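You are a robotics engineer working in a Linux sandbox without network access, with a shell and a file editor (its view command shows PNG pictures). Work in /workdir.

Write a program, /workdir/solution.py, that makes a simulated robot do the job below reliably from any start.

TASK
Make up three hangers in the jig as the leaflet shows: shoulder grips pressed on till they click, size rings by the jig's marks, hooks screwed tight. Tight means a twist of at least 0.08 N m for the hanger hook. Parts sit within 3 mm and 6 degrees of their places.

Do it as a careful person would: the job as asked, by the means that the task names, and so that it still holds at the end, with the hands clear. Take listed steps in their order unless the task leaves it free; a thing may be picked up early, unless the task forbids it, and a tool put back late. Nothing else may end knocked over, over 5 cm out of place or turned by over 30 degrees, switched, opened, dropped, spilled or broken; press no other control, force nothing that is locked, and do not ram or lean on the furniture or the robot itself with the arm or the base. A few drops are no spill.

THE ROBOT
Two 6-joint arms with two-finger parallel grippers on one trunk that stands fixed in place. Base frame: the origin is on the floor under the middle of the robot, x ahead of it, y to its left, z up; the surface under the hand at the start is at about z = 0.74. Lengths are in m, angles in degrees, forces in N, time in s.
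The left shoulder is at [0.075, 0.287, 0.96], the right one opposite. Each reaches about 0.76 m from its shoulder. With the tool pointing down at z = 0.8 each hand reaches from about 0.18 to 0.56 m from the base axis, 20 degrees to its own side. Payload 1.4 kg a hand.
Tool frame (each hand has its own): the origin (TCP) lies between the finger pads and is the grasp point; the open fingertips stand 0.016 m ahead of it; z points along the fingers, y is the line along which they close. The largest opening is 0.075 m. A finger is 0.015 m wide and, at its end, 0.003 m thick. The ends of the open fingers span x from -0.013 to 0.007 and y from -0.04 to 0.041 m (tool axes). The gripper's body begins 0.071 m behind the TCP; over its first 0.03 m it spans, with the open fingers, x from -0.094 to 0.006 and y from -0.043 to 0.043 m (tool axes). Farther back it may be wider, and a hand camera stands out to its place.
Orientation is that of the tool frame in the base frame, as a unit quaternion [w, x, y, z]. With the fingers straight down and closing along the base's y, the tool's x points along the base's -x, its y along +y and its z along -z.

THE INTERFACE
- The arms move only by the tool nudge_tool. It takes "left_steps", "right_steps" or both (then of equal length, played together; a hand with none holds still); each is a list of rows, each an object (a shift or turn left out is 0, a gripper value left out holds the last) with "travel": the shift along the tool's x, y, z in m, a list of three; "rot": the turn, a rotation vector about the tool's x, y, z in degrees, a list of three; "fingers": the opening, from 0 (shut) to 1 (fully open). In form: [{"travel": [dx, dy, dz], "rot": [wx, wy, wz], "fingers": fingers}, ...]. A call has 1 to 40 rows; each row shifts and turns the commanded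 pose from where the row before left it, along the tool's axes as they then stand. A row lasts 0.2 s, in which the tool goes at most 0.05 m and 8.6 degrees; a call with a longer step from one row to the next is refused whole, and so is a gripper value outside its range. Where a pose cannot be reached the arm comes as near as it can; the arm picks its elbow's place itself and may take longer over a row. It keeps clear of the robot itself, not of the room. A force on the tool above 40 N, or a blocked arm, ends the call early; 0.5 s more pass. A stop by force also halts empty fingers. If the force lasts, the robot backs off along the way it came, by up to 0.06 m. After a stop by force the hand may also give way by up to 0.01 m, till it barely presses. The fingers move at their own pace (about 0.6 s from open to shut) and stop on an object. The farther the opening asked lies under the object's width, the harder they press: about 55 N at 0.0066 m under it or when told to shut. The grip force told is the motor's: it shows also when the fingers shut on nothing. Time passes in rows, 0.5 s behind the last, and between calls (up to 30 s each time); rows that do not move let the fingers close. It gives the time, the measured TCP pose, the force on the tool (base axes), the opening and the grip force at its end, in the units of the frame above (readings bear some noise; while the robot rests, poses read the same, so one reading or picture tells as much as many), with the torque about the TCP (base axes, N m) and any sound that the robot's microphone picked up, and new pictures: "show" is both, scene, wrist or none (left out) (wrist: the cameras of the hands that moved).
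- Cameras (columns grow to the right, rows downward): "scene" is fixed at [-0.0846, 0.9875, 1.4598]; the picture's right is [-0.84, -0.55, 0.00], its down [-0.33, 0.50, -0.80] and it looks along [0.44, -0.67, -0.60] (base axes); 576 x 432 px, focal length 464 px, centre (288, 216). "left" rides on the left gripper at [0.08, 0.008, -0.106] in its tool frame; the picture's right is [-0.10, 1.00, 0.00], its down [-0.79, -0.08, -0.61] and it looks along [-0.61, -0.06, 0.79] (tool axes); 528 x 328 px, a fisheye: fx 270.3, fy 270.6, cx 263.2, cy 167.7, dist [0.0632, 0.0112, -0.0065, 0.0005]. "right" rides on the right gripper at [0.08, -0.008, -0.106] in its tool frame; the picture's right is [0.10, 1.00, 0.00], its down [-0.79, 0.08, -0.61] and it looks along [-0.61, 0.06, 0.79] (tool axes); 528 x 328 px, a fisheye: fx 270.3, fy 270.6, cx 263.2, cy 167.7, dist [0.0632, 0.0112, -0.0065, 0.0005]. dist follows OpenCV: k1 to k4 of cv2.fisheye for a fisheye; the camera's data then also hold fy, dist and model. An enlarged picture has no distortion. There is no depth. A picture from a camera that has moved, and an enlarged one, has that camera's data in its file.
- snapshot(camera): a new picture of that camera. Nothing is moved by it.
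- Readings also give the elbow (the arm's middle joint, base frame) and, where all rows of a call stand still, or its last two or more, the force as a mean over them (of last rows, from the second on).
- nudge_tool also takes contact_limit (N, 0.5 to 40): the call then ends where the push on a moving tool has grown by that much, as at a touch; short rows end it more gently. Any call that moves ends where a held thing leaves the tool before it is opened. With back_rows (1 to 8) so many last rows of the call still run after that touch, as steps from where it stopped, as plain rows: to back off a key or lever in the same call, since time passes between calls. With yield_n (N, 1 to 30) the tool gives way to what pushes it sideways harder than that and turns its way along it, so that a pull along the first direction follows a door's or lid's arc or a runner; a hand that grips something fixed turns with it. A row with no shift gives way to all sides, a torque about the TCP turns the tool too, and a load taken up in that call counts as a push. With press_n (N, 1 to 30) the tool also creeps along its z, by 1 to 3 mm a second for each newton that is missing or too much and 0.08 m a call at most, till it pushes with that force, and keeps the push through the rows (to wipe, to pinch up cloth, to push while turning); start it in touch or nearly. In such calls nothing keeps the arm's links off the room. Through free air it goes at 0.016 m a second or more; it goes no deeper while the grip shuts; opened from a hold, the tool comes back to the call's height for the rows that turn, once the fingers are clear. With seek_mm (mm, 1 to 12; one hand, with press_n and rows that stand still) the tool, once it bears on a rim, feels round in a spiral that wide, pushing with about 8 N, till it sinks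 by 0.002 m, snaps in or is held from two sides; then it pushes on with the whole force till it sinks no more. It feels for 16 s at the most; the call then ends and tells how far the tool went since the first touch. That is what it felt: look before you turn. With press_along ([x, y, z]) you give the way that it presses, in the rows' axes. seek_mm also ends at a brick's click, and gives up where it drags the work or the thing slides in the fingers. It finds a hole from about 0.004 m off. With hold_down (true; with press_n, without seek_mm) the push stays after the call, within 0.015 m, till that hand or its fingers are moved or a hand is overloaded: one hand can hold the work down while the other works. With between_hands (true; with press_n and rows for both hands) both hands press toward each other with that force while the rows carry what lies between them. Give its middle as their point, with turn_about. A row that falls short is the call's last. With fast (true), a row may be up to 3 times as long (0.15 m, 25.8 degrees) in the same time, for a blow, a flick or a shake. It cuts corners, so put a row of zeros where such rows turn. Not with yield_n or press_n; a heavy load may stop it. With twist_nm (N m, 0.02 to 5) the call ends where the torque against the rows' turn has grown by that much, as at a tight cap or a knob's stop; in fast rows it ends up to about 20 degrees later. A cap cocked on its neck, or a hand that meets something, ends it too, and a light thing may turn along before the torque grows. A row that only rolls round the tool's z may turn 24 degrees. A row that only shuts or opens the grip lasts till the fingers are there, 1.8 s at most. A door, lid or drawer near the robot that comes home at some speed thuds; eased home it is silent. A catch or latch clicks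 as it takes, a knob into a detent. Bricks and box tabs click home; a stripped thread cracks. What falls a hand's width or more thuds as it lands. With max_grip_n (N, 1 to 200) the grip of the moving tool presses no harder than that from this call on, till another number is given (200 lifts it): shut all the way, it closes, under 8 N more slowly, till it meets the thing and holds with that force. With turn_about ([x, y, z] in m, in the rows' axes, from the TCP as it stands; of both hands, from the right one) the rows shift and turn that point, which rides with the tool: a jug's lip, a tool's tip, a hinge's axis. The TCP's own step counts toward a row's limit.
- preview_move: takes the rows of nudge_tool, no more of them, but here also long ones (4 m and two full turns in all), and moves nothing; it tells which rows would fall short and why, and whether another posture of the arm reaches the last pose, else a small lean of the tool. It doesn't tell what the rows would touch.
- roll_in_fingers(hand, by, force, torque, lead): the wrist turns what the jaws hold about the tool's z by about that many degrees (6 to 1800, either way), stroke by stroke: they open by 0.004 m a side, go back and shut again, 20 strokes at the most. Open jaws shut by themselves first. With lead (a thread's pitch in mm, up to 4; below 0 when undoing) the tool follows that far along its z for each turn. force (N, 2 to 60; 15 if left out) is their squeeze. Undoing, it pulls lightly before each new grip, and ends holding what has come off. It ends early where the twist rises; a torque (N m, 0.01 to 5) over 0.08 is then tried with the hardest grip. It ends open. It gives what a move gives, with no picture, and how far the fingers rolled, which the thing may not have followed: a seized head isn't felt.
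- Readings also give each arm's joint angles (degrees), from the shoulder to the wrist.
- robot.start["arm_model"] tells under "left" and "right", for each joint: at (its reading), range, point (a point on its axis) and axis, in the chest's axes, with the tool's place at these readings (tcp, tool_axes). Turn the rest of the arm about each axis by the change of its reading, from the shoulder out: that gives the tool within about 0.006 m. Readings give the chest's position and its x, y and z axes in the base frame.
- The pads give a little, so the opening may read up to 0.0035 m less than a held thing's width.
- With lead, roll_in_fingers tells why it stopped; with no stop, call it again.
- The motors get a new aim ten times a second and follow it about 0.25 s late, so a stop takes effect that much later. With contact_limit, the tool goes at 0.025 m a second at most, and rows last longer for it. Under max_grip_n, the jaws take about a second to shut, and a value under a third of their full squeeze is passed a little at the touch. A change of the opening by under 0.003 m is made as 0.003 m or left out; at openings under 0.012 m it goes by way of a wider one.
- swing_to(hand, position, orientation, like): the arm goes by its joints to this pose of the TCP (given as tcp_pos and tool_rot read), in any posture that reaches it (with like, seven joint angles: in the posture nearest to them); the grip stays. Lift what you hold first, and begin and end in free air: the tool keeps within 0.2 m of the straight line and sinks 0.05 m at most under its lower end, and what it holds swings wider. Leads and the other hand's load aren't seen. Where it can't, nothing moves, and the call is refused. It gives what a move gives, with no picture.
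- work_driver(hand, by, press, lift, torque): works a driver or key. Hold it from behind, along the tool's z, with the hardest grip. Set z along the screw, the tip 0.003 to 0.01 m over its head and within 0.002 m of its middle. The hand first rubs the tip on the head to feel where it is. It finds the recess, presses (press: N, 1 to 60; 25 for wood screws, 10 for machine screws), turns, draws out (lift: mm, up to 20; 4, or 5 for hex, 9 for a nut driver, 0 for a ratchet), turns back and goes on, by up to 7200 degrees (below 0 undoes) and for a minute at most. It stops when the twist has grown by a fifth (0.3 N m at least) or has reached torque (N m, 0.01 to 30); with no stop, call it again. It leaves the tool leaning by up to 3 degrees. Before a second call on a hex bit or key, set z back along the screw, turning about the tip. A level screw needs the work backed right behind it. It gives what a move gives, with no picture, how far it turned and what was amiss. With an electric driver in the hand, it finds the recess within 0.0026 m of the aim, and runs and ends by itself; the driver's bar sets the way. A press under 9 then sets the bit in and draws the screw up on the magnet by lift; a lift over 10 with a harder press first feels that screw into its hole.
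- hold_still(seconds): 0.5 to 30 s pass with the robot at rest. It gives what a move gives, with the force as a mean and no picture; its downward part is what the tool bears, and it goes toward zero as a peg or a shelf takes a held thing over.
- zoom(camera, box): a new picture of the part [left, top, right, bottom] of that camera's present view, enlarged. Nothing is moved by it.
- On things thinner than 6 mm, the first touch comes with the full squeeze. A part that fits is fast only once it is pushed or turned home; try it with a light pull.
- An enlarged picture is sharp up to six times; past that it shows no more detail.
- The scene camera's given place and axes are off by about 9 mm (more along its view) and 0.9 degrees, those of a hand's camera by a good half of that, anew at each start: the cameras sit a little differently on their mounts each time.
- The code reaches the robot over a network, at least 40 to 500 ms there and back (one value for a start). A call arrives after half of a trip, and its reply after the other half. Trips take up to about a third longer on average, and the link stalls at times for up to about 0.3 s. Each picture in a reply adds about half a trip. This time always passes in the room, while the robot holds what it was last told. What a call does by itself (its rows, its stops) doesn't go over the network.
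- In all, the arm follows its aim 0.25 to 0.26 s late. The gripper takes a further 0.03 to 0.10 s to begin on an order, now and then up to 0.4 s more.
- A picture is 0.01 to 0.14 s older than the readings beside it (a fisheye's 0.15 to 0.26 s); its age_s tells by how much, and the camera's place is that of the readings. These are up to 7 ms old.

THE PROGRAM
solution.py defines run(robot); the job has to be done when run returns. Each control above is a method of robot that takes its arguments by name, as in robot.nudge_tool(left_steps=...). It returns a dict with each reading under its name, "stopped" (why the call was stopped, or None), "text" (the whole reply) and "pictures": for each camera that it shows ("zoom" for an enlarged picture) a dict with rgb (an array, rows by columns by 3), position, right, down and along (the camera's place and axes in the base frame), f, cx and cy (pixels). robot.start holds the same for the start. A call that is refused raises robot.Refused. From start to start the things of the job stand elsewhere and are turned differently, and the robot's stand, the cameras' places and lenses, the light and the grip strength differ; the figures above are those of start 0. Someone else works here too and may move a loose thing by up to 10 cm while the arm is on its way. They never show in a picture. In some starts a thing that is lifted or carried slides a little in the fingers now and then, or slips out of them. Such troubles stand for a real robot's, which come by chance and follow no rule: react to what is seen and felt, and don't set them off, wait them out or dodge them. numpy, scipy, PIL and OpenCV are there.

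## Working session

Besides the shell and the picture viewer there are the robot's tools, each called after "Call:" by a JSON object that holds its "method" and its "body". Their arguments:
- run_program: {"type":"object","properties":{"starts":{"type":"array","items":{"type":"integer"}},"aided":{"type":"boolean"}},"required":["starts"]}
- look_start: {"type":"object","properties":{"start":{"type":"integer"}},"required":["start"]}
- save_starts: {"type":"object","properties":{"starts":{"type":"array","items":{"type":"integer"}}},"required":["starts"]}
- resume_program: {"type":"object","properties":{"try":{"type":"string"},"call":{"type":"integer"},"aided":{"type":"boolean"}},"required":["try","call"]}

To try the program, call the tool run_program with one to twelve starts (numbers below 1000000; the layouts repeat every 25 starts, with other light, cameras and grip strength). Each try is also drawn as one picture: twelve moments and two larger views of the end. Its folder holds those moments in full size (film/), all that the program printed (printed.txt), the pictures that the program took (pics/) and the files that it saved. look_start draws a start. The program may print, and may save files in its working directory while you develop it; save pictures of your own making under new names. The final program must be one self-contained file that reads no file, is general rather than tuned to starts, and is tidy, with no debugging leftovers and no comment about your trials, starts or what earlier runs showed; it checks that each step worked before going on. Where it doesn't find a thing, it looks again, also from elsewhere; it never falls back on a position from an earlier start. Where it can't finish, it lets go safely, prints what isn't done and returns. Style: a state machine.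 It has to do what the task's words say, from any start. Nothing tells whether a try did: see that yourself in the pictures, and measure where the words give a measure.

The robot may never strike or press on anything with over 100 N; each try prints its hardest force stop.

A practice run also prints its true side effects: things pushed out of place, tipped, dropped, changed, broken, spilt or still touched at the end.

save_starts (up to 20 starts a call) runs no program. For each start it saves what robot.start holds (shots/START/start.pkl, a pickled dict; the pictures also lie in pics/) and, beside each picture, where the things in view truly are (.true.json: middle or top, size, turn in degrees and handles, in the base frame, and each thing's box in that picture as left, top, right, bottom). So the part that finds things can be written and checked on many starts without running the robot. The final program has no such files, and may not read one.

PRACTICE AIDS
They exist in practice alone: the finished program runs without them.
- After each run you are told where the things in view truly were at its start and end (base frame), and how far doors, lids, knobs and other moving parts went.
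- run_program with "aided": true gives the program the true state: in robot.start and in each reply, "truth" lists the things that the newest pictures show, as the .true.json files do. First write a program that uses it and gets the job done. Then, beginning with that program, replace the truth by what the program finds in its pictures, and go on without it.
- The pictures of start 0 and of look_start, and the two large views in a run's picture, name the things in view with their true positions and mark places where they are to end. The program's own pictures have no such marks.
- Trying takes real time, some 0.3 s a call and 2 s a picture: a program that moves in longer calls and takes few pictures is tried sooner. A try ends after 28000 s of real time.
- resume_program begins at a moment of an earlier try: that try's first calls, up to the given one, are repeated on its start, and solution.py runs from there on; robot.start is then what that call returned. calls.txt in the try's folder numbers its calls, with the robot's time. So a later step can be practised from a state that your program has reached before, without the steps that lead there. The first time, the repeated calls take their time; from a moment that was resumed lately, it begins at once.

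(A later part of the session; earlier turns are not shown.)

Call:
{"method": "run_program", "body": {"starts": [173,198,223,119,122,124,125,127,128,129,130,131], "aided": false}}

```text
start 173: the program ran to its end; ended at 2831 s after 1868 calls; force stops 0; side effects: none; picture: runs/056_start173/film.png
truly, at the start (base frame, m): hanger bar middle [0.386, 0.494, 0.746], turned -179.0 degrees; red size ring middle [0.268, -0.211, 0.747], turned 153.0 degrees; hanger bar middle [0.37, 0.615, 0.746], turned -179.0 degrees; green size ring middle [0.207, -0.157, 0.747], turned 101.0 degrees; hanger bar middle [0.37, -0.056, 0.746], turned 1.0 degrees; yellow size ring middle [0.386, -0.295, 0.747], turned 69.0 degrees; hanger hook middle [0.616, -0.216, 0.794], turned -101.0 degrees; shoulder grip middle [0.206, 0.3, 0.748], turned -173.0 degrees; shoulder grip middle [0.25, 0.362, 0.748], turned -74.0 degrees; hanger hook middle [0.548, -0.203, 0.794], turned -101.0 degrees; shoulder grip middle [0.238, 0.246, 0.748], turned 62.0 degrees; shoulder grip middle [0.21, 0.165, 0.748], turned 153.0 degrees; hanger hook middle [0.479, -0.19, 0.794], turned -101.0 degrees; shoulder grip middle [0.264, 0.155, 0.748], turned 88.0 degrees; shoulder grip middle [0.226, 0.103, 0.748], turned 84.0 degrees; hook holder middle [0.548, -0.203, 0.751], turned -101.0 degrees
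truly, at the end (base frame, m): hanger bar middle [0.465, 0.219, 0.82], turned 90.0 degrees; red size ring middle [0.464, 0.219, 0.851], turned 165.0 degrees; hanger bar middle [0.325, 0.22, 0.819], turned 90.0 degrees; green size ring middle [0.395, 0.22, 0.851], turned 156.0 degrees; hanger bar middle [0.395, 0.22, 0.819], turned 90.0 degrees; yellow size ring middle [0.325, 0.22, 0.851], turned 168.0 degrees; hanger hook middle [0.325, 0.219, 0.9], turned -89.0 degrees; shoulder grip middle [0.325, 0.064, 0.789], turned -91.0 degrees; shoulder grip middle [0.465, 0.063, 0.789], turned 90.0 degrees; hanger hook middle [0.395, 0.22, 0.9], turned -88.0 degrees; shoulder grip middle [0.395, 0.064, 0.789], turned 90.0 degrees; shoulder grip middle [0.326, 0.376, 0.789], turned 91.0 degrees; hanger hook middle [0.464, 0.219, 0.9], turned -89.0 degrees; shoulder grip middle [0.395, 0.376, 0.789], turned 90.0 degrees; shoulder grip middle [0.466, 0.375, 0.789], turned -91.0 degrees; scrap tray middle [0.37, -0.62, 0.755], turned -90.0 degrees
DELIVER: the grip does not go on
All three hangers are made up.

start 198: the program ran to its end; ended at 2989 s after 1749 calls; force stops 0; side effects: none; picture: runs/056_start198/film.png
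truly, at the start (base frame, m): hanger bar middle [0.386, 0.494, 0.746], turned -179.0 degrees; red size ring middle [0.268, -0.211, 0.747], turned 153.0 degrees; hanger bar middle [0.37, 0.615, 0.746], turned -179.0 degrees; green size ring middle [0.207, -0.157, 0.747], turned 101.0 degrees; hanger bar middle [0.37, -0.056, 0.746], turned 1.0 degrees; yellow size ring middle [0.386, -0.295, 0.747], turned 69.0 degrees; hanger hook middle [0.616, -0.216, 0.794], turned -101.0 degrees; shoulder grip middle [0.206, 0.3, 0.748], turned -173.0 degrees; shoulder grip middle [0.25, 0.362, 0.748], turned -74.0 degrees; hanger hook middle [0.548, -0.203, 0.794], turned -101.0 degrees; shoulder grip middle [0.238, 0.246, 0.748], turned 62.0 degrees; shoulder grip middle [0.21, 0.165, 0.748], turned 153.0 degrees; hanger hook middle [0.479, -0.19, 0.794], turned -101.0 degrees; shoulder grip middle [0.264, 0.155, 0.748], turned 88.0 degrees; shoulder grip middle [0.226, 0.103, 0.748], turned 84.0 degrees; hook holder middle [0.548, -0.203, 0.751], turned -101.0 degrees
truly, at the end (base frame, m): hanger bar middle [0.465, 0.22, 0.82], turned 90.0 degrees; red size ring middle [0.465, 0.22, 0.851], turned -146.0 degrees; hanger bar middle [0.325, 0.219, 0.819], turned 90.0 degrees; green size ring middle [0.395, 0.22, 0.851], turned 139.0 degrees; hanger bar middle [0.395, 0.22, 0.819], turned 90.0 degrees; yellow size ring middle [0.325, 0.22, 0.851], turned 91.0 degrees; hanger hook middle [0.325, 0.219, 0.9], turned -88.0 degrees; shoulder grip middle [0.325, 0.063, 0.789], turned -90.0 degrees; shoulder grip middle [0.465, 0.064, 0.789], turned 90.0 degrees; hanger hook middle [0.395, 0.22, 0.9], turned -89.0 degrees; shoulder grip middle [0.394, 0.064, 0.789], turned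 89.0 degrees; shoulder grip middle [0.325, 0.375, 0.789], turned 90.0 degrees; hanger hook middle [0.466, 0.22, 0.9], turned -86.0 degrees; shoulder grip middle [0.395, 0.376, 0.789], turned 90.0 degrees; shoulder grip middle [0.464, 0.376, 0.789], turned -90.0 degrees; scrap tray middle [0.37, -0.62, 0.755], turned -90.0 degrees
All three hangers are made up.

start 223: the program ran to its end; ended at 2969 s after 1829 calls; force stops 0; side effects: none; picture: runs/056_start223/film.png
truly, at the start (base frame, m): hanger bar middle [0.386, 0.494, 0.746], turned -179.0 degrees; red size ring middle [0.268, -0.211, 0.747], turned 153.0 degrees; hanger bar middle [0.37, 0.615, 0.746], turned -179.0 degrees; green size ring middle [0.207, -0.157, 0.747], turned 101.0 degrees; hanger bar middle [0.37, -0.056, 0.746], turned 1.0 degrees; yellow size ring middle [0.386, -0.295, 0.747], turned 69.0 degrees; hanger hook middle [0.616, -0.216, 0.794], turned -101.0 degrees; shoulder grip middle [0.206, 0.3, 0.748], turned -173.0 degrees; shoulder grip middle [0.25, 0.362, 0.748], turned -74.0 degrees; hanger hook middle [0.548, -0.203, 0.794], turned -101.0 degrees; shoulder grip middle [0.238, 0.246, 0.748], turned 62.0 degrees; shoulder grip middle [0.21, 0.165, 0.748], turned 153.0 degrees; hanger hook middle [0.479, -0.19, 0.794], turned -101.0 degrees; shoulder grip middle [0.264, 0.155, 0.748], turned 88.0 degrees; shoulder grip middle [0.226, 0.103, 0.748], turned 84.0 degrees; hook holder middle [0.548, -0.203, 0.751], turned -101.0 degrees
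truly, at the end (base frame, m): hanger bar middle [0.465, 0.22, 0.819], turned 90.0 degrees; red size ring middle [0.466, 0.221, 0.851], turned 161.0 degrees; hanger bar middle [0.325, 0.219, 0.819], turned 90.0 degrees; green size ring middle [0.395, 0.22, 0.851], turned 141.0 degrees; hanger bar middle [0.395, 0.22, 0.819], turned 90.0 degrees; yellow size ring middle [0.325, 0.22, 0.851], turned 168.0 degrees; hanger hook middle [0.325, 0.219, 0.9], turned -88.0 degrees; shoulder grip middle [0.325, 0.063, 0.789], turned -90.0 degrees; shoulder grip middle [0.465, 0.064, 0.789], turned 90.0 degrees; hanger hook middle [0.395, 0.22, 0.9], turned -82.0 degrees; shoulder grip middle [0.395, 0.064, 0.789], turned 90.0 degrees; shoulder grip middle [0.325, 0.375, 0.789], turned 90.0 degrees; hanger hook middle [0.465, 0.22, 0.9], turned -89.0 degrees; shoulder grip middle [0.395, 0.376, 0.789], turned 90.0 degrees; shoulder grip middle [0.466, 0.376, 0.789], turned -90.0 degrees; scrap tray middle [0.37, -0.62, 0.755], turned -90.0 degrees
DELIVER: the bar is not to be seen at its spot
Not done: the turn of the hook of the middle hanger

start 119: the program ran to its end; ended at 2891 s after 1793 calls; force stops 0; side effects: none; picture: runs/056_start119/film.png
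truly, at the start (base frame, m): hanger bar middle [0.551, 0.537, 0.746], turned -179.0 degrees; red size ring middle [0.285, -0.173, 0.747], turned -175.0 degrees; hanger bar middle [0.565, 0.691, 0.746], turned 174.0 degrees; green size ring middle [0.43, -0.256, 0.747], turned 81.0 degrees; hanger bar middle [0.461, -0.01, 0.746], turned -5.0 degrees; yellow size ring middle [0.391, -0.184, 0.747], turned 102.0 degrees; hanger hook middle [0.625, -0.12, 0.794], turned -84.0 degrees; shoulder grip middle [0.356, 0.412, 0.748], turned 104.0 degrees; shoulder grip middle [0.31, 0.386, 0.748], turned -174.0 degrees; hanger hook middle [0.555, -0.127, 0.794], turned -84.0 degrees; shoulder grip middle [0.349, 0.341, 0.748], turned -165.0 degrees; shoulder grip middle [0.35, 0.292, 0.748], turned -171.0 degrees; hanger hook middle [0.486, -0.134, 0.794], turned -84.0 degrees; shoulder grip middle [0.318, 0.21, 0.748], turned 113.0 degrees; shoulder grip middle [0.322, 0.15, 0.748], turned 170.0 degrees; scrap tray middle [0.47, -0.57, 0.755], turned -90.0 degrees
truly, at the end (base frame, m): hanger bar middle [0.565, 0.27, 0.82], turned 90.0 degrees; red size ring middle [0.565, 0.271, 0.851], turned -111.0 degrees; hanger bar middle [0.495, 0.27, 0.819], turned 90.0 degrees; green size ring middle [0.496, 0.271, 0.851], turned 77.0 degrees; hanger bar middle [0.425, 0.27, 0.819], turned 90.0 degrees; yellow size ring middle [0.426, 0.271, 0.851], turned 123.0 degrees; hanger hook middle [0.425, 0.27, 0.9], turned -89.0 degrees; shoulder grip middle [0.564, 0.114, 0.789], turned 90.0 degrees; shoulder grip middle [0.495, 0.114, 0.789], turned 90.0 degrees; hanger hook middle [0.495, 0.27, 0.9], turned -87.0 degrees; shoulder grip middle [0.424, 0.114, 0.789], turned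 -90.0 degrees; shoulder grip middle [0.426, 0.426, 0.789], turned -91.0 degrees; hanger hook middle [0.565, 0.27, 0.9], turned -89.0 degrees; shoulder grip middle [0.496, 0.426, 0.789], turned 90.0 degrees; shoulder grip middle [0.566, 0.426, 0.789], turned -90.0 degrees
All three hangers are made up.

start 122: the program ran to its end; ended at 2558 s after 1748 calls; force stops 0; side effects: none; picture: runs/056_start122/film.png
truly, at the start (base frame, m): hanger bar middle [0.425, 0.504, 0.746], turned 180.0 degrees; red size ring middle [0.417, -0.213, 0.747], turned -138.0 degrees; hanger bar middle [0.505, 0.634, 0.746], turned -171.0 degrees; green size ring middle [0.243, -0.242, 0.747], turned -149.0 degrees; hanger bar middle [0.412, -0.05, 0.746], turned 3.0 degrees; yellow size ring middle [0.347, -0.142, 0.747], turned -1.0 degrees; hanger hook middle [0.633, -0.181, 0.794], turned -57.0 degrees; shoulder grip middle [0.226, 0.362, 0.748], turned -3.0 degrees; shoulder grip middle [0.291, 0.368, 0.748], turned 165.0 degrees; hanger hook middle [0.574, -0.218, 0.794], turned -57.0 degrees; shoulder grip middle [0.27, 0.263, 0.748], turned -104.0 degrees; shoulder grip middle [0.295, 0.196, 0.748], turned 56.0 degrees; hanger hook middle [0.515, -0.256, 0.794], turned -57.0 degrees; shoulder grip middle [0.29, 0.067, 0.748], turned 13.0 degrees; shoulder grip middle [0.238, 0.079, 0.748], turned -143.0 degrees; hook holder middle [0.574, -0.218, 0.751], turned -57.0 degrees
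truly, at the end (base frame, m): hanger bar middle [0.515, 0.219, 0.819], turned 90.0 degrees; red size ring middle [0.515, 0.22, 0.851], turned -115.0 degrees; hanger bar middle [0.445, 0.22, 0.82], turned 90.0 degrees; green size ring middle [0.444, 0.221, 0.851], turned -102.0 degrees; hanger bar middle [0.375, 0.22, 0.82], turned 90.0 degrees; yellow size ring middle [0.375, 0.22, 0.851], turned 14.0 degrees; hanger hook middle [0.375, 0.22, 0.9], turned -89.0 degrees; shoulder grip middle [0.375, 0.064, 0.789], turned -90.0 degrees; shoulder grip middle [0.515, 0.063, 0.789], turned 90.0 degrees; hanger hook middle [0.515, 0.219, 0.9], turned -93.0 degrees; shoulder grip middle [0.446, 0.376, 0.789], turned -90.0 degrees; shoulder grip middle [0.445, 0.064, 0.789], turned -90.0 degrees; hanger hook middle [0.444, 0.22, 0.9], turned -89.0 degrees; shoulder grip middle [0.515, 0.375, 0.789], turned 90.0 degrees; shoulder grip middle [0.375, 0.376, 0.789], turned -90.0 degrees
PICK: the fingers did not get the bar
All three hangers are made up.

start 124: the program ran to its end; ended at 2725 s after 1655 calls; force stops 0; side effects: none; picture: runs/056_start124/film.png
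truly, at the start (base frame, m): hanger bar middle [0.426, 0.489, 0.746], turned -176.0 degrees; red size ring middle [0.237, -0.187, 0.747], turned -107.0 degrees; hanger bar middle [0.53, 0.638, 0.746], turned -177.0 degrees; green size ring middle [0.387, -0.173, 0.747], turned 6.0 degrees; hanger bar middle [0.499, -0.076, 0.746], turned -1.0 degrees; yellow size ring middle [0.487, -0.311, 0.747], turned -14.0 degrees; hanger hook middle [0.583, -0.206, 0.794], turned -85.0 degrees; shoulder grip middle [0.249, 0.356, 0.748], turned 154.0 degrees; shoulder grip middle [0.283, 0.302, 0.748], turned 48.0 degrees; hanger hook middle [0.513, -0.212, 0.794], turned -85.0 degrees; shoulder grip middle [0.305, 0.233, 0.748], turned 156.0 degrees; shoulder grip middle [0.224, 0.253, 0.748], turned -53.0 degrees; hanger hook middle [0.443, -0.218, 0.794], turned -85.0 degrees; shoulder grip middle [0.297, 0.139, 0.748], turned -158.0 degrees; shoulder grip middle [0.241, 0.076, 0.748], turned -123.0 degrees; hook holder middle [0.513, -0.212, 0.751], turned -85.0 degrees
truly, at the end (base frame, m): hanger bar middle [0.515, 0.22, 0.819], turned 90.0 degrees; red size ring middle [0.515, 0.22, 0.851], turned -45.0 degrees; hanger bar middle [0.445, 0.22, 0.819], turned 90.0 degrees; green size ring middle [0.445, 0.221, 0.851], turned 4.0 degrees; hanger bar middle [0.375, 0.221, 0.82], turned 90.0 degrees; yellow size ring middle [0.375, 0.221, 0.851], turned 42.0 degrees; hanger hook middle [0.445, 0.22, 0.9], turned -88.0 degrees; shoulder grip middle [0.375, 0.377, 0.789], turned -90.0 degrees; shoulder grip middle [0.446, 0.376, 0.789], turned 89.0 degrees; hanger hook middle [0.515, 0.22, 0.9], turned -89.0 degrees; shoulder grip middle [0.515, 0.064, 0.789],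 turned 90.0 degrees; shoulder grip middle [0.374, 0.065, 0.789], turned -90.0 degrees; hanger hook middle [0.375, 0.22, 0.9], turned -90.0 degrees; shoulder grip middle [0.515, 0.376, 0.789], turned -90.0 degrees; shoulder grip middle [0.444, 0.064, 0.789], turned -90.0 degrees
All three hangers are made up.

start 125: the program ran to its end; ended at 2592 s after 1729 calls; force stops 0; side effects: none; picture: runs/056_start125/film.png
truly, at the start (base frame, m): hanger bar middle [0.416, 0.489, 0.746], turned -177.0 degrees; red size ring middle [0.272, -0.26, 0.747], turned -74.0 degrees; hanger bar middle [0.413, 0.645, 0.746], turned 174.0 degrees; green size ring middle [0.3, -0.168, 0.747], turned 92.0 degrees; hanger bar middle [0.411, -0.052, 0.746], turned 3.0 degrees; yellow size ring middle [0.319, -0.21, 0.747], turned -114.0 degrees; hanger hook middle [0.57, -0.222, 0.794], turned -92.0 degrees; shoulder grip middle [0.246, 0.37, 0.748], turned -170.0 degrees; shoulder grip middle [0.263, 0.311, 0.748], turned 101.0 degrees; hanger hook middle [0.5, -0.22, 0.794], turned -92.0 degrees; shoulder grip middle [0.285, 0.253, 0.748], turned -109.0 degrees; shoulder grip middle [0.246, 0.145, 0.748], turned -146.0 degrees; hanger hook middle [0.43, -0.218, 0.794], turned -92.0 degrees; shoulder grip middle [0.312, 0.183, 0.748], turned 148.0 degrees; shoulder grip middle [0.256, 0.071, 0.748], turned -119.0 degrees; hook holder middle [0.5, -0.22, 0.751], turned -92.0 degrees
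truly, at the end (base frame, m): hanger bar middle [0.515, 0.22, 0.819], turned 90.0 degrees; red size ring middle [0.515, 0.221, 0.851], turned -25.0 degrees; hanger bar middle [0.445, 0.22, 0.819], turned 90.0 degrees; green size ring middle [0.445, 0.221, 0.851], turned 107.0 degrees; hanger bar middle [0.375, 0.221, 0.819], turned 90.0 degrees; yellow size ring middle [0.375, 0.221, 0.851], turned -97.0 degrees; hanger hook middle [0.445, 0.22, 0.9], turned -89.0 degrees; shoulder grip middle [0.374, 0.065, 0.789], turned 90.0 degrees; shoulder grip middle [0.444, 0.064, 0.789], turned 89.0 degrees; hanger hook middle [0.515, 0.22, 0.9], turned -89.0 degrees; shoulder grip middle [0.516, 0.376, 0.789], turned -90.0 degrees; shoulder grip middle [0.375, 0.377, 0.789], turned -90.0 degrees; hanger hook middle [0.375, 0.22, 0.9], turned -90.0 degrees; shoulder grip middle [0.446, 0.376, 0.789], turned -91.0 degrees; shoulder grip middle [0.514, 0.064, 0.789], turned -90.0 degrees
All three hangers are made up.

start 127: the program ran to its end; ended at 2952 s after 1918 calls; force stops 0; side effects: none; picture: runs/056_start127/film.png
truly, at the start (base frame, m): hanger bar middle [0.463, 0.593, 0.746], turned -178.0 degrees; red size ring middle [0.456, -0.207, 0.747], turned 18.0 degrees; hanger bar middle [0.483, 0.743, 0.746], turned 178.0 degrees; green size ring middle [0.31, -0.137, 0.747], turned 3.0 degrees; hanger bar middle [0.473, 0.044, 0.746], turned -11.0 degrees; yellow size ring middle [0.331, -0.063, 0.747], turned 1.0 degrees; hanger hook middle [0.696, -0.079, 0.794], turned -86.0 degrees; shoulder grip middle [0.35, 0.441, 0.748], turned 58.0 degrees; shoulder grip middle [0.328, 0.377, 0.748], turned 156.0 degrees; hanger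 hook middle [0.627, -0.083, 0.794], turned -86.0 degrees; shoulder grip middle [0.287, 0.262, 0.748], turned -64.0 degrees; shoulder grip middle [0.299, 0.325, 0.748], turned 1.0 degrees; hanger hook middle [0.557, -0.088, 0.794], turned -86.0 degrees; shoulder grip middle [0.364, 0.311, 0.748], turned 178.0 degrees; shoulder grip middle [0.325, 0.176, 0.748], turned -104.0 degrees; scrap tray middle [0.47, -0.52, 0.755], turned -90.0 degrees
truly, at the end (base frame, m): hanger bar middle [0.495, 0.32, 0.819], turned 90.0 degrees; red size ring middle [0.565, 0.32, 0.851], turned 39.0 degrees; hanger bar middle [0.425, 0.321, 0.819], turned 90.0 degrees; green size ring middle [0.495, 0.321, 0.851], turned 40.0 degrees; hanger bar middle [0.565, 0.32, 0.819], turned 90.0 degrees; yellow size ring middle [0.425, 0.321, 0.851], turned 70.0 degrees; hanger hook middle [0.425, 0.32, 0.9], turned -90.0 degrees; shoulder grip middle [0.565, 0.476, 0.789], turned 90.0 degrees; shoulder grip middle [0.565, 0.164, 0.789], turned 90.0 degrees; hanger hook middle [0.495, 0.32, 0.9], turned -89.0 degrees; shoulder grip middle [0.426, 0.477, 0.789], turned 90.0 degrees; shoulder grip middle [0.495, 0.164, 0.789], turned -91.0 degrees; hanger hook middle [0.565, 0.32, 0.9], turned -92.0 degrees; shoulder grip middle [0.425, 0.165, 0.789], turned -90.0 degrees; shoulder grip middle [0.496, 0.476, 0.789], turned -90.0 degrees
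All three hangers are made up.

start 128: the program ran to its end; ended at 2499 s after 1684 calls; force stops 0; side effects: none; picture: runs/056_start128/film.png
truly, at the start (base frame, m): hanger bar middle [0.418, 0.49, 0.746], turned 180.0 degrees; red size ring middle [0.32, -0.209, 0.747], turned -144.0 degrees; hanger bar middle [0.436, 0.64, 0.746], turned -175.0 degrees; green size ring middle [0.258, -0.267, 0.747], turned -145.0 degrees; hanger bar middle [0.42, -0.065, 0.746], turned -2.0 degrees; yellow size ring middle [0.323, -0.285, 0.747], turned 48.0 degrees; hanger hook middle [0.551, -0.2, 0.794], turned -59.0 degrees; shoulder grip middle [0.291, 0.334, 0.748], turned -32.0 degrees; shoulder grip middle [0.232, 0.361, 0.748], turned 133.0 degrees; hanger hook middle [0.491, -0.236, 0.794], turned -59.0 degrees; shoulder grip middle [0.268, 0.27, 0.748], turned -132.0 degrees; shoulder grip middle [0.219, 0.219, 0.748], turned -158.0 degrees; hanger hook middle [0.431, -0.272, 0.794], turned -59.0 degrees; shoulder grip middle [0.262, 0.116, 0.748], turned -118.0 degrees; shoulder grip middle [0.275, 0.022, 0.748], turned 176.0 degrees; hook holder middle [0.491, -0.236, 0.751], turned -59.0 degrees
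truly, at the end (base frame, m): hanger bar middle [0.515, 0.22, 0.819], turned 90.0 degrees; red size ring middle [0.514, 0.22, 0.851], turned -124.0 degrees; hanger bar middle [0.445, 0.221, 0.819], turned 90.0 degrees; green size ring middle [0.444, 0.22, 0.851], turned -79.0 degrees; hanger bar middle [0.375, 0.221, 0.819], turned 90.0 degrees; yellow size ring middle [0.374, 0.221, 0.851], turned 115.0 degrees; hanger hook middle [0.375, 0.221, 0.9], turned -90.0 degrees; shoulder grip middle [0.515, 0.064, 0.789], turned -90.0 degrees; shoulder grip middle [0.375, 0.065, 0.789], turned 91.0 degrees; hanger hook middle [0.515, 0.22, 0.9], turned -88.0 degrees; shoulder grip middle [0.445, 0.065, 0.789], turned 90.0 degrees; shoulder grip middle [0.375, 0.377, 0.789], turned 90.0 degrees; hanger hook middle [0.445, 0.22, 0.9], turned -89.0 degrees; shoulder grip middle [0.445, 0.377, 0.789], turned 89.0 degrees; shoulder grip middle [0.515, 0.376, 0.789], turned -90.0 degrees
All three hangers are made up.

start 129: the program ran to its end; ended at 3021 s after 1819 calls; force stops 0; side effects: none; picture: runs/056_start129/film.png
truly, at the start (base frame, m): hanger bar middle [0.425, 0.504, 0.746], turned 180.0 degrees; red size ring middle [0.27, -0.212, 0.747], turned -135.0 degrees; hanger bar middle [0.428, 0.632, 0.746], turned 174.0 degrees; green size ring middle [0.298, -0.275, 0.747], turned -67.0 degrees; hanger bar middle [0.434, -0.102, 0.746], turned 4.0 degrees; yellow size ring middle [0.338, -0.213, 0.747], turned 93.0 degrees; hanger hook middle [0.57, -0.212, 0.794], turned -88.0 degrees; shoulder grip middle [0.262, 0.408, 0.748], turned -65.0 degrees; shoulder grip middle [0.256, 0.353, 0.748], turned 132.0 degrees; hanger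 hook middle [0.5, -0.215, 0.794], turned -88.0 degrees; shoulder grip middle [0.267, 0.255, 0.748], turned -61.0 degrees; shoulder grip middle [0.245, 0.188, 0.748], turned -110.0 degrees; hanger hook middle [0.43, -0.218, 0.794], turned -88.0 degrees; shoulder grip middle [0.294, 0.166, 0.748], turned 108.0 degrees; shoulder grip middle [0.295, -0.003, 0.748], turned 132.0 degrees; hook holder middle [0.5, -0.215, 0.751], turned -88.0 degrees
truly, at the end (base frame, m): hanger bar middle [0.445, 0.22, 0.819], turned 90.0 degrees; red size ring middle [0.515, 0.22, 0.851], turned -77.0 degrees; hanger bar middle [0.515, 0.22, 0.819], turned 90.0 degrees; green size ring middle [0.445, 0.22, 0.851], turned 0.0 degrees; hanger bar middle [0.375, 0.221, 0.819], turned 90.0 degrees; yellow size ring middle [0.375, 0.22, 0.851], turned 101.0 degrees; hanger hook middle [0.445, 0.219, 0.9], turned -90.0 degrees; shoulder grip middle [0.375, 0.377, 0.789], turned -90.0 degrees; shoulder grip middle [0.374, 0.065, 0.789], turned 90.0 degrees; hanger hook middle [0.515, 0.22, 0.9], turned -87.0 degrees; shoulder grip middle [0.514, 0.064, 0.789], turned 90.0 degrees; shoulder grip middle [0.444, 0.064, 0.789], turned -91.0 degrees; hanger hook middle [0.375, 0.22, 0.9], turned -89.0 degrees; shoulder grip middle [0.446, 0.376, 0.789], turned -90.0 degrees; shoulder grip middle [0.516, 0.376, 0.789], turned -91.0 degrees
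All three hangers are made up.

start 130: the program ran to its end; ended at 2760 s after 1925 calls; force stops 0; side effects: none; picture: runs/056_start130/film.png
truly, at the start (base frame, m): hanger bar middle [0.525, 0.504, 0.746], turned 180.0 degrees; red size ring middle [0.476, -0.183, 0.747], turned -20.0 degrees; hanger bar middle [0.555, 0.649, 0.746], turned -168.0 degrees; green size ring middle [0.415, -0.252, 0.747], turned -163.0 degrees; hanger bar middle [0.516, -0.088, 0.746], turned 2.0 degrees; yellow size ring middle [0.371, -0.173, 0.747], turned -92.0 degrees; hanger hook middle [0.689, -0.187, 0.794], turned -87.0 degrees; shoulder grip middle [0.389, 0.298, 0.748], turned 141.0 degrees; shoulder grip middle [0.406, 0.396, 0.748], turned 169.0 degrees; hanger hook middle [0.62, -0.19, 0.794], turned -87.0 degrees; shoulder grip middle [0.34, 0.367, 0.748], turned -114.0 degrees; shoulder grip middle [0.362, 0.196, 0.748], turned 20.0 degrees; hanger hook middle [0.55, -0.193, 0.794], turned -87.0 degrees; shoulder grip middle [0.397, 0.141, 0.748], turned 129.0 degrees; shoulder grip middle [0.33, 0.088, 0.748], turned 88.0 degrees; hook holder middle [0.62, -0.19, 0.751], turned -87.0 degrees
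truly, at the end (base frame, m): hanger bar middle [0.475, 0.22, 0.819], turned 90.0 degrees; red size ring middle [0.615, 0.22, 0.851], turned -15.0 degrees; hanger bar middle [0.545, 0.22, 0.819], turned 90.0 degrees; green size ring middle [0.545, 0.22, 0.851], turned -100.0 degrees; hanger bar middle [0.615, 0.22, 0.82], turned 90.0 degrees; yellow size ring middle [0.475, 0.22, 0.851], turned -89.0 degrees; hanger hook middle [0.545, 0.22, 0.9], turned -86.0 degrees; shoulder grip middle [0.545, 0.064, 0.789], turned 90.0 degrees; shoulder grip middle [0.475, 0.376, 0.789], turned -90.0 degrees; hanger hook middle [0.475, 0.22, 0.9], turned -91.0 degrees; shoulder grip middle [0.475, 0.064, 0.789], turned -90.0 degrees; shoulder grip middle [0.545, 0.376, 0.789], turned 90.0 degrees; hanger hook middle [0.615, 0.22, 0.9], turned -91.0 degrees; shoulder grip middle [0.616, 0.064, 0.789], turned 90.0 degrees; shoulder grip middle [0.615, 0.376, 0.789], turned 90.0 degrees
PICK: the bar slipped out of the fingers
All three hangers are made up.

start 131: the program ran to its end; ended at 2749 s after 1822 calls; force stops 0; side effects: none; picture: runs/056_start131/film.png
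truly, at the start (base frame, m): hanger bar middle [0.475, 0.504, 0.746], turned 180.0 degrees; red size ring middle [0.424, -0.312, 0.747], turned -2.0 degrees; hanger bar middle [0.496, 0.642, 0.746], turned -175.0 degrees; green size ring middle [0.349, -0.099, 0.747], turned -63.0 degrees; hanger bar middle [0.568, -0.094, 0.746], turned 4.0 degrees; yellow size ring middle [0.349, -0.186, 0.747], turned -24.0 degrees; hanger hook middle [0.625, -0.216, 0.794], turned -95.0 degrees; shoulder grip middle [0.352, 0.363, 0.748], turned 21.0 degrees; shoulder grip middle [0.353, 0.246, 0.748], turned -110.0 degrees; hanger hook middle [0.555, -0.21, 0.794], turned -95.0 degrees; shoulder grip middle [0.303, 0.245, 0.748], turned -119.0 degrees; shoulder grip middle [0.303, 0.169, 0.748], turned -8.0 degrees; hanger hook middle [0.486, -0.203, 0.794], turned -95.0 degrees; shoulder grip middle [0.356, 0.123, 0.748], turned 176.0 degrees; shoulder grip middle [0.34, -0.008, 0.748], turned 138.0 degrees; scrap tray middle [0.47, -0.62, 0.755], turned -90.0 degrees
truly, at the end (base frame, m): hanger bar middle [0.565, 0.22, 0.819], turned 90.0 degrees; red size ring middle [0.566, 0.22, 0.851], turned 55.0 degrees; hanger bar middle [0.495, 0.22, 0.819], turned 90.0 degrees; green size ring middle [0.496, 0.22, 0.851], turned -65.0 degrees; hanger bar middle [0.425, 0.22, 0.819], turned 90.0 degrees; yellow size ring middle [0.425, 0.221, 0.851], turned -29.0 degrees; hanger hook middle [0.425, 0.22, 0.9], turned -86.0 degrees; shoulder grip middle [0.564, 0.064, 0.789], turned 90.0 degrees; shoulder grip middle [0.495, 0.064, 0.789], turned 90.0 degrees; hanger hook middle [0.495, 0.22, 0.9], turned -88.0 degrees; shoulder grip middle [0.425, 0.376, 0.789], turned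 -90.0 degrees; shoulder grip middle [0.566, 0.376, 0.789], turned 90.0 degrees; hanger hook middle [0.565, 0.22, 0.9], turned -93.0 degrees; shoulder grip middle [0.425, 0.064, 0.789], turned -90.0 degrees; shoulder grip middle [0.495, 0.376, 0.789], turned -90.0 degrees
All three hangers are made up.
```

```bash
cd /workdir; cmp solution.py dev/final_v10.py && echo same; ls runs/056_start223; cat runs/056_start223/printed.txt; wc -l runs/056_start223/calls.txt; tail -5 runs/056_start223/calls.txt | cut -c1-300
```

```text
same
calls.txt
film
film.png
pics
printed.txt
solution.py
DELIVER: the bar is not to be seen at its spot
Not done: the turn of the hook of the middle hanger
1829 runs/056_start223/calls.txt
1825 2963.0 s zoom
1826 2963.7 s zoom
1827 2964.5 s zoom
1828 2967.7 s nudge_tool
1829 2968.6 s swing_to
```

View /workdir/runs/056_start223/film.png

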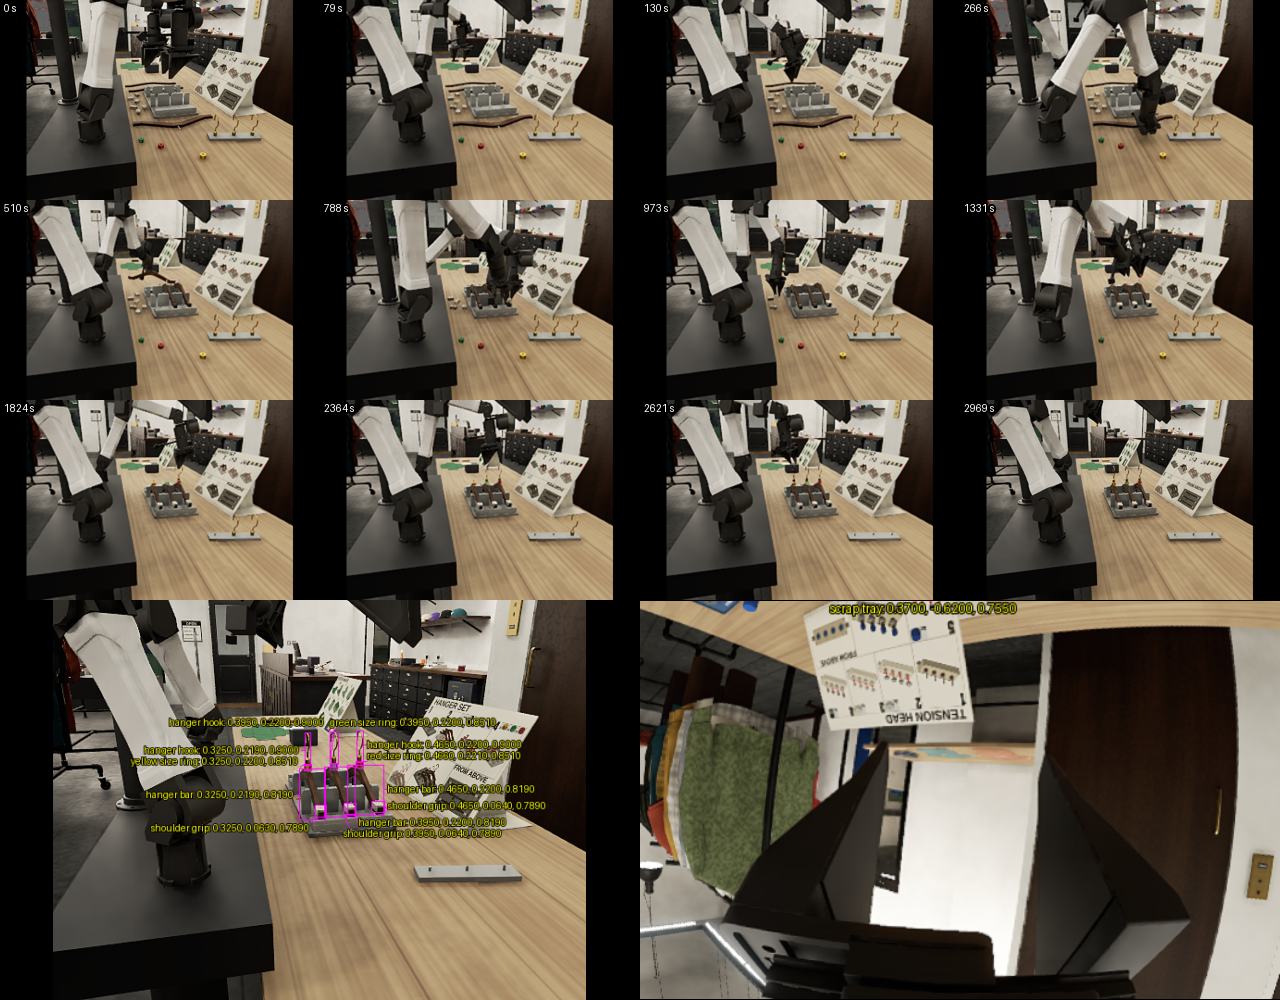

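```bash
cd /workdir && grep -n "depth\|turned\|centred\|lean" dev/h.py | cut -c1-220; f=runs/049_start102/log.txt; n=$(grep -n "hook" $f | grep -n "PICK\|DELIVER" | head -3); echo "$n" | cut -c1-200; awk '/FASTEN/{c++} c>=13 && c<14' $f | cut -c1-170 | grep -v " jig \| bar \|stud" | head -150
```

```text
55:    elif tag=='depth': log('  depth',off(a[1],a[0].pose))
56:    elif tag=='home': DBG['home']=a[1]; log('  depth',off(a[1],a[0].pose))
58:    elif tag=='turned': log(f'  turned {a[1]:.0f} F{a[2]:.0f} gap {a[0].gap/MM:.1f} lag',fmt(a[0].aim-a[0].q))
26:659:PICK call 998 cpu 187 [the hook of the far hanger] hook at 0.520 -0.065 left w48 final tilt 60>60
31:665:DELIVER call 1018 cpu 188 [the hook of the far hanger] 
53:823:PICK call 1267 cpu 213 [the hook of the middle hanger] hook at 0.590 -0.059 right w48 relay tilt 48>48
FASTEN call 1069 cpu 200 [the hook of the far hanger] 
  o508 c1076 l hook 0.90/266/0.97/0 | -0.1 -0.2 -0.1 0.1 0.5 -0.1
  depth -0.1 -0.2 3.9 0.5 0.3 90.1
  turned 171 F18 gap 4.1 lag 0.1 1.4 -1.0 0.4 0.5 -1.5
  turned 150 F18 gap 3.8 lag 0.4 1.7 -1.5 0.4 0.9 -1.6
  turned 128 F18 gap 3.8 lag 0.3 1.5 -0.9 -0.3 0.8 -1.6
  turned 107 F18 gap 3.5 lag 0.2 1.1 -0.4 0.2 0.8 -1.4
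  turned 86 F18 gap 3.8 lag 0.3 -1.6 1.1 -0.7 0.8 -1.6
  turned 64 F18 gap 4.1 lag 0.3 -1.8 1.2 0.0 0.9 -1.7
  turned 43 F18 gap 4.1 lag 0.3 -1.5 1.0 -0.1 1.0 -1.8
  turned 21 F18 gap 4.1 lag 0.3 -1.0 0.4 -0.2 1.0 -1.2
  turned 0 F18 gap 4.1 lag -0.0 -0.9 0.6 -0.8 0.3 -1.5
  o511 c1098 l hook 0.89/267/0.97/1 | -0.1 -0.3 -0.5 0.1 0.5 1.7
  depth -0.1 -0.3 3.4 -0.4 0.4 -100.8
  turned 159 F18 gap 3.8 lag 0.4 1.4 -1.0 -0.1 0.9 -1.5
  turned 136 F18 gap 3.5 lag 0.3 1.8 -1.4 -0.0 0.6 -1.6
  turned 114 F18 gap 3.5 lag 0.3 1.7 -1.3 -0.0 0.7 -1.6
  turned 91 F18 gap 3.5 lag 0.1 -1.2 0.7 -1.2 0.7 -1.8
  turned 68 F18 gap 3.8 lag 0.3 -1.5 0.7 0.1 0.7 -1.9
  turned 45 F18 gap 4.1 lag 0.3 -1.7 1.1 0.0 0.9 -1.9
  turned 23 F18 gap 4.1 lag 0.2 -1.2 0.7 -0.6 0.7 -1.7
  turned 0 F18 gap 4.1 lag -0.0 -1.2 1.1 -1.3 0.3 -2.0
  o514 c1118 l hook 0.90/270/0.98/0 | -0.2 -0.1 -0.2 -0.0 0.4 4.5
  depth -0.2 -0.1 3.2 0.3 0.3 82.0
  turned 161 F18 gap 3.5 lag 0.3 1.4 -0.7 -0.2 0.8 -1.6
  turned 138 F18 gap 3.5 lag 0.3 1.4 -0.5 -0.6 0.9 -1.7
  turned 115 F18 gap 3.5 lag 0.3 1.6 -0.8 -0.3 0.6 -1.7
  turned 92 F18 gap 3.5 lag 0.2 -1.1 0.6 -1.3 0.7 -1.6
  turned 69 F18 gap 3.5 lag 0.2 -1.3 0.7 -0.0 0.6 -1.8
  turned 46 F18 gap 3.8 lag 0.3 -1.4 0.8 0.5 0.6 -1.7
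  turned 23 F18 gap 3.8 lag 0.3 -0.8 0.3 -0.3 0.7 -1.7
  turned 0 F18 gap 3.8 lag 0.1 -0.9 0.7 -0.8 0.2 -1.8
  o517 c1138 l hook 0.88/272/0.97/0 | -0.2 -0.1 -0.4 0.1 0.4 1.9
  depth -0.2 -0.1 2.8 -0.3 0.4 -100.6
  turned 159 F18 gap 3.8 lag 0.2 1.6 -1.1 -0.4 0.6 -1.7
  turned 136 F18 gap 3.8 lag 0.2 1.6 -1.0 -0.5 0.4 -1.5
  turned 114 F18 gap 3.5 lag 0.2 1.6 -1.1 -0.2 0.3 -1.6
  turned 91 F18 gap 3.5 lag 0.2 -0.9 0.0 -0.8 0.5 -1.8
  turned 68 F18 gap 3.8 lag 0.3 -1.5 0.9 -0.2 0.8 -1.7
  turned 45 F18 gap 4.1 lag 0.3 -1.5 0.8 0.1 0.9 -1.8
  turned 23 F18 gap 4.1 lag 0.3 -1.4 1.0 -0.8 0.6 -1.7
  turned 0 F18 gap 4.1 lag -0.1 -0.9 0.4 -0.7 0.2 -1.9
  o520 c1159 l hook 0.89/271/0.97/1 | -0.3 -0.3 -0.3 -0.0 0.3 3.1
  depth -0.3 -0.3 2.5 0.2 0.2 80.6
  turned 160 F18 gap 3.8 lag 0.3 1.8 -1.6 0.2 0.8 -1.8
  turned 137 F18 gap 3.5 lag 0.3 1.9 -1.6 -0.0 0.7 -1.5
  turned 114 F18 gap 3.5 lag 0.2 1.7 -1.2 -0.3 0.6 -1.6
  turned 92 F18 gap 3.5 lag 0.3 -0.9 0.1 -1.1 0.8 -1.6
  turned 69 F18 gap 3.8 lag 0.3 -1.3 0.6 -0.0 0.8 -1.7
  turned 46 F18 gap 3.8 lag 0.3 -1.5 1.0 -0.1 0.9 -1.8
  turned 23 F18 gap 3.8 lag 0.3 -0.9 0.3 -0.3 0.8 -1.7
  turned 0 F18 gap 3.8 lag -0.0 -0.7 0.4 -0.9 0.3 -1.9
  o523 c1179 l hook 0.88/272/0.97/1 | -0.2 -0.3 -0.5 0.1 0.4 2.3
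  depth -0.2 -0.3 2.1 -0.3 0.4 -100.2
  turned 159 F18 gap 3.8 lag 0.2 1.8 -1.2 -0.0 0.5 -1.6
  turned 137 F18 gap 3.5 lag 0.2 2.2 -2.0 0.2 0.4 -1.6
  turned 114 F18 gap 3.5 lag 0.1 2.0 -1.7 0.1 0.2 -1.7
  turned 91 F18 gap 3.5 lag 0.1 -0.7 -0.2 -0.8 0.4 -1.7
  turned 68 F18 gap 3.8 lag 0.1 -1.2 0.4 0.4 0.4 -2.0
  turned 46 F18 gap 3.8 lag 0.2 -1.0 0.1 0.5 0.7 -1.6
  turned 23 F18 gap 3.8 lag 0.1 -1.0 0.6 -0.4 0.4 -2.0
  turned 0 F18 gap 3.8 lag -0.2 -0.9 0.7 -0.9 -0.0 -1.7
  o526 c1201 l hook 0.90/270/0.98/0 | -0.3 -0.2 -0.3 0.0 0.3 3.4
  depth -0.3 -0.2 1.7 0.3 0.2 80.9
  turned 160 F18 gap 3.8 lag 0.2 2.2 -2.2 0.4 0.7 -1.6
  turned 138 F18 gap 3.5 lag 0.1 2.2 -2.1 0.1 0.3 -1.7
  turned 115 F18 gap 3.5 lag 0.2 2.2 -2.0 0.1 0.5 -1.7
  turned 92 F18 gap 3.5 lag 0.2 -0.5 -0.5 -0.8 0.6 -1.5
  turned 69 F18 gap 3.8 lag 0.1 -0.7 -0.6 0.9 0.4 -1.3
  turned 46 F18 gap 3.8 lag 0.2 -0.9 -0.2 0.8 0.6 -1.8
  turned 23 F18 gap 3.8 lag 0.2 -0.7 -0.2 0.1 0.3 -1.8
  turned 0 F18 gap 3.8 lag -0.1 -0.5 0.0 -0.7 -0.0 -1.8
  o529 c1221 l hook 0.88/271/0.97/0 | -0.2 -0.3 -0.5 0.1 0.3 1.2
  depth -0.2 -0.3 1.3 -0.2 0.3 -101.3
  turned 159 F18 gap 3.8 lag 0.1 2.1 -2.0 0.3 0.4 -1.7
  turned 136 F18 gap 3.8 lag 0.2 2.1 -1.9 0.2 0.2 -1.7
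  turned 113 F18 gap 3.5 lag 0.1 1.8 -1.5 0.1 0.2 -1.6
  turned 91 F18 gap 3.5 lag 0.0 -0.4 -0.8 -0.3 0.2 -1.6
  turned 68 F18 gap 3.8 lag 0.1 -1.4 0.8 -0.3 0.6 -1.9
  turned 45 F18 gap 3.8 lag 0.2 -1.1 0.2 0.1 0.7 -1.7
  turned 23 F18 gap 4.1 lag 0.1 -0.9 0.3 -0.3 0.5 -2.3
  turned 0 F18 gap 5.8 lag -0.2 -0.8 0.2 -0.2 0.2 -2.8
  o532 c1241 l hook 0.88/271/0.91/2 | -0.5 -0.3 -0.4 0.2 0.6 13.4
  depth -0.5 -0.3 0.9 0.6 0.3 90.9
  turned 172 F18 gap 7.8 lag 0.2 1.9 -1.6 0.2 0.0 -5.3
  turned 150 F18 gap 14.5 lag 0.2 1.9 -1.7 0.6 0.6 -5.5
  o535 c1255 l hook 0.89/268/0.90/5 | -0.4 -0.2 0.1 0.0 0.4 43.1
  depth -0.4 -0.2 1.0 0.5 0.2 91.0
  centred 4.6
  o538 c1267 l hook 0.88/243/0.93/0 | -0.3 -0.2 -0.1 0.2 0.5 -0.0
  depth -0.3 -0.2 0.9 0.5 0.2 90.9
  lean [-0.8 -0.  -0. ]
CHOOSE call 1267 cpu 212 [the hook of the middle hanger] 
PICK call 1267 cpu 213 [the hook of the middle hanger] hook at 0.590 -0.059 right w48 relay tilt 48>48
  o539 c1273 r hook 0.91/271/0.96/1 | -2.0 1.7 0.8 0.1 0.0 -0.9
  o540 c1276 r hook 0.93/265/0.96/1 | -0.7 2.1 0.3 0.2 0.1 0.6
  o541 c1279 r hook 0.92/263/0.97/1 | -0.2 0.1 0.4 0.2 -0.0 -0.4
  gap 46.1 off -0.2 -0.2 -0.2 -0.5 0.2 0.2 q 11 64 58 19 60 30
  o542 c1288 r hook* 0.91/240/0.96/1 | 0.5 -1.3 0.4 -1.1 0.0 -1.1
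DELIVER call 1288 cpu 215 [the hook of the middle hanger] 
  o544 c1292 r hook* 0.89/240/0.97/0 | -0.4 0.0 0.3 -0.1 -0.2 -0.1
  o546 c1296 r hook* 0.92/239/0.97/0 | 0.5 -0.1 -0.3 -0.1 -0.5 0.3
  lined 1 0.62 0.49 0.00 -0.14 -0.16 -0.09
  o547 c1303 r hook 0.91/269/0.97/0 | -0.0 -0.1 -0.3 0.1 -0.2 0.9
CHOOSE call 1303 cpu 217 [the hook of the middle hanger] 
PICK call 1303 cpu 217 [the hook of the middle hanger] hook at 0.364 0.010 left w48 final tilt 28>28
  o548 c1309 l hook 0.88/275/0.99/0 | -2.0 -1.7 0.1 -0.1 -0.1 0.9
  o549 c1312 l hook 0.90/272/0.97/0 | -0.5 -0.8 0.0 -0.1 -0.1 -0.4
  o550 c1315 l hook 0.90/271/0.97/0 | -0.2 -0.3 0.1 -0.1 -0.1 -0.1
  gap 44.7 off -0.0 0.2 0.5 -0.0 -0.4 -0.0 q 49 50 76 44 116 15
  o551 c1327 l hook* 0.91/247/0.98/0 | -0.0 -0.1 -0.5 -0.2 0.3 0.3
DELIVER call 1327 cpu 219 [the hook of the middle hanger] 
  o553 c1331 l hook* 0.89/244/0.98/3 | 0.7 0.8 1.5 1.2 -1.7 1.9
  o555 c1335 l hook* 0.87/244/0.98/0 | -0.1 -0.1 0.3 -0.1 -0.4 0.0
  o559,560 c1340 l hook* 0.73/341/0.98/4 | -1.4 -0.2 -1.0 -0.3 2.7 2.1
  miss 1.07 1.12 0.00 0.38 -6.70 -1.88 q 5 33 74 59 110 -3
  lined 10 -0.08 0.01 0.00 0.18 -2.07 0.21
  o563,564 c1354 l hook* 0.77/349/0.97/3 | 1.2 0.1 1.2 0.3 -2.9 -1.4
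  miss 0.12 -0.37 0.00 -0.18 0.75 1.68 q 5 26 84 49 110 -5
  o567,568 c1358 l hook* 0.79/353/0.99/1 | 1.0 0.1 -1.5 0.1 1.6 0.4
  depth 0.5 0.0 3.5 1.7 -0.2 -1.2
  o571,572 c1363 l hook 0.87/442/0.98/1 | 0.1 0.6 0.0 0.1 0.6 -1.6
  depth 0.6 -0.1 4.0 0.6 -0.0 -2.8
```

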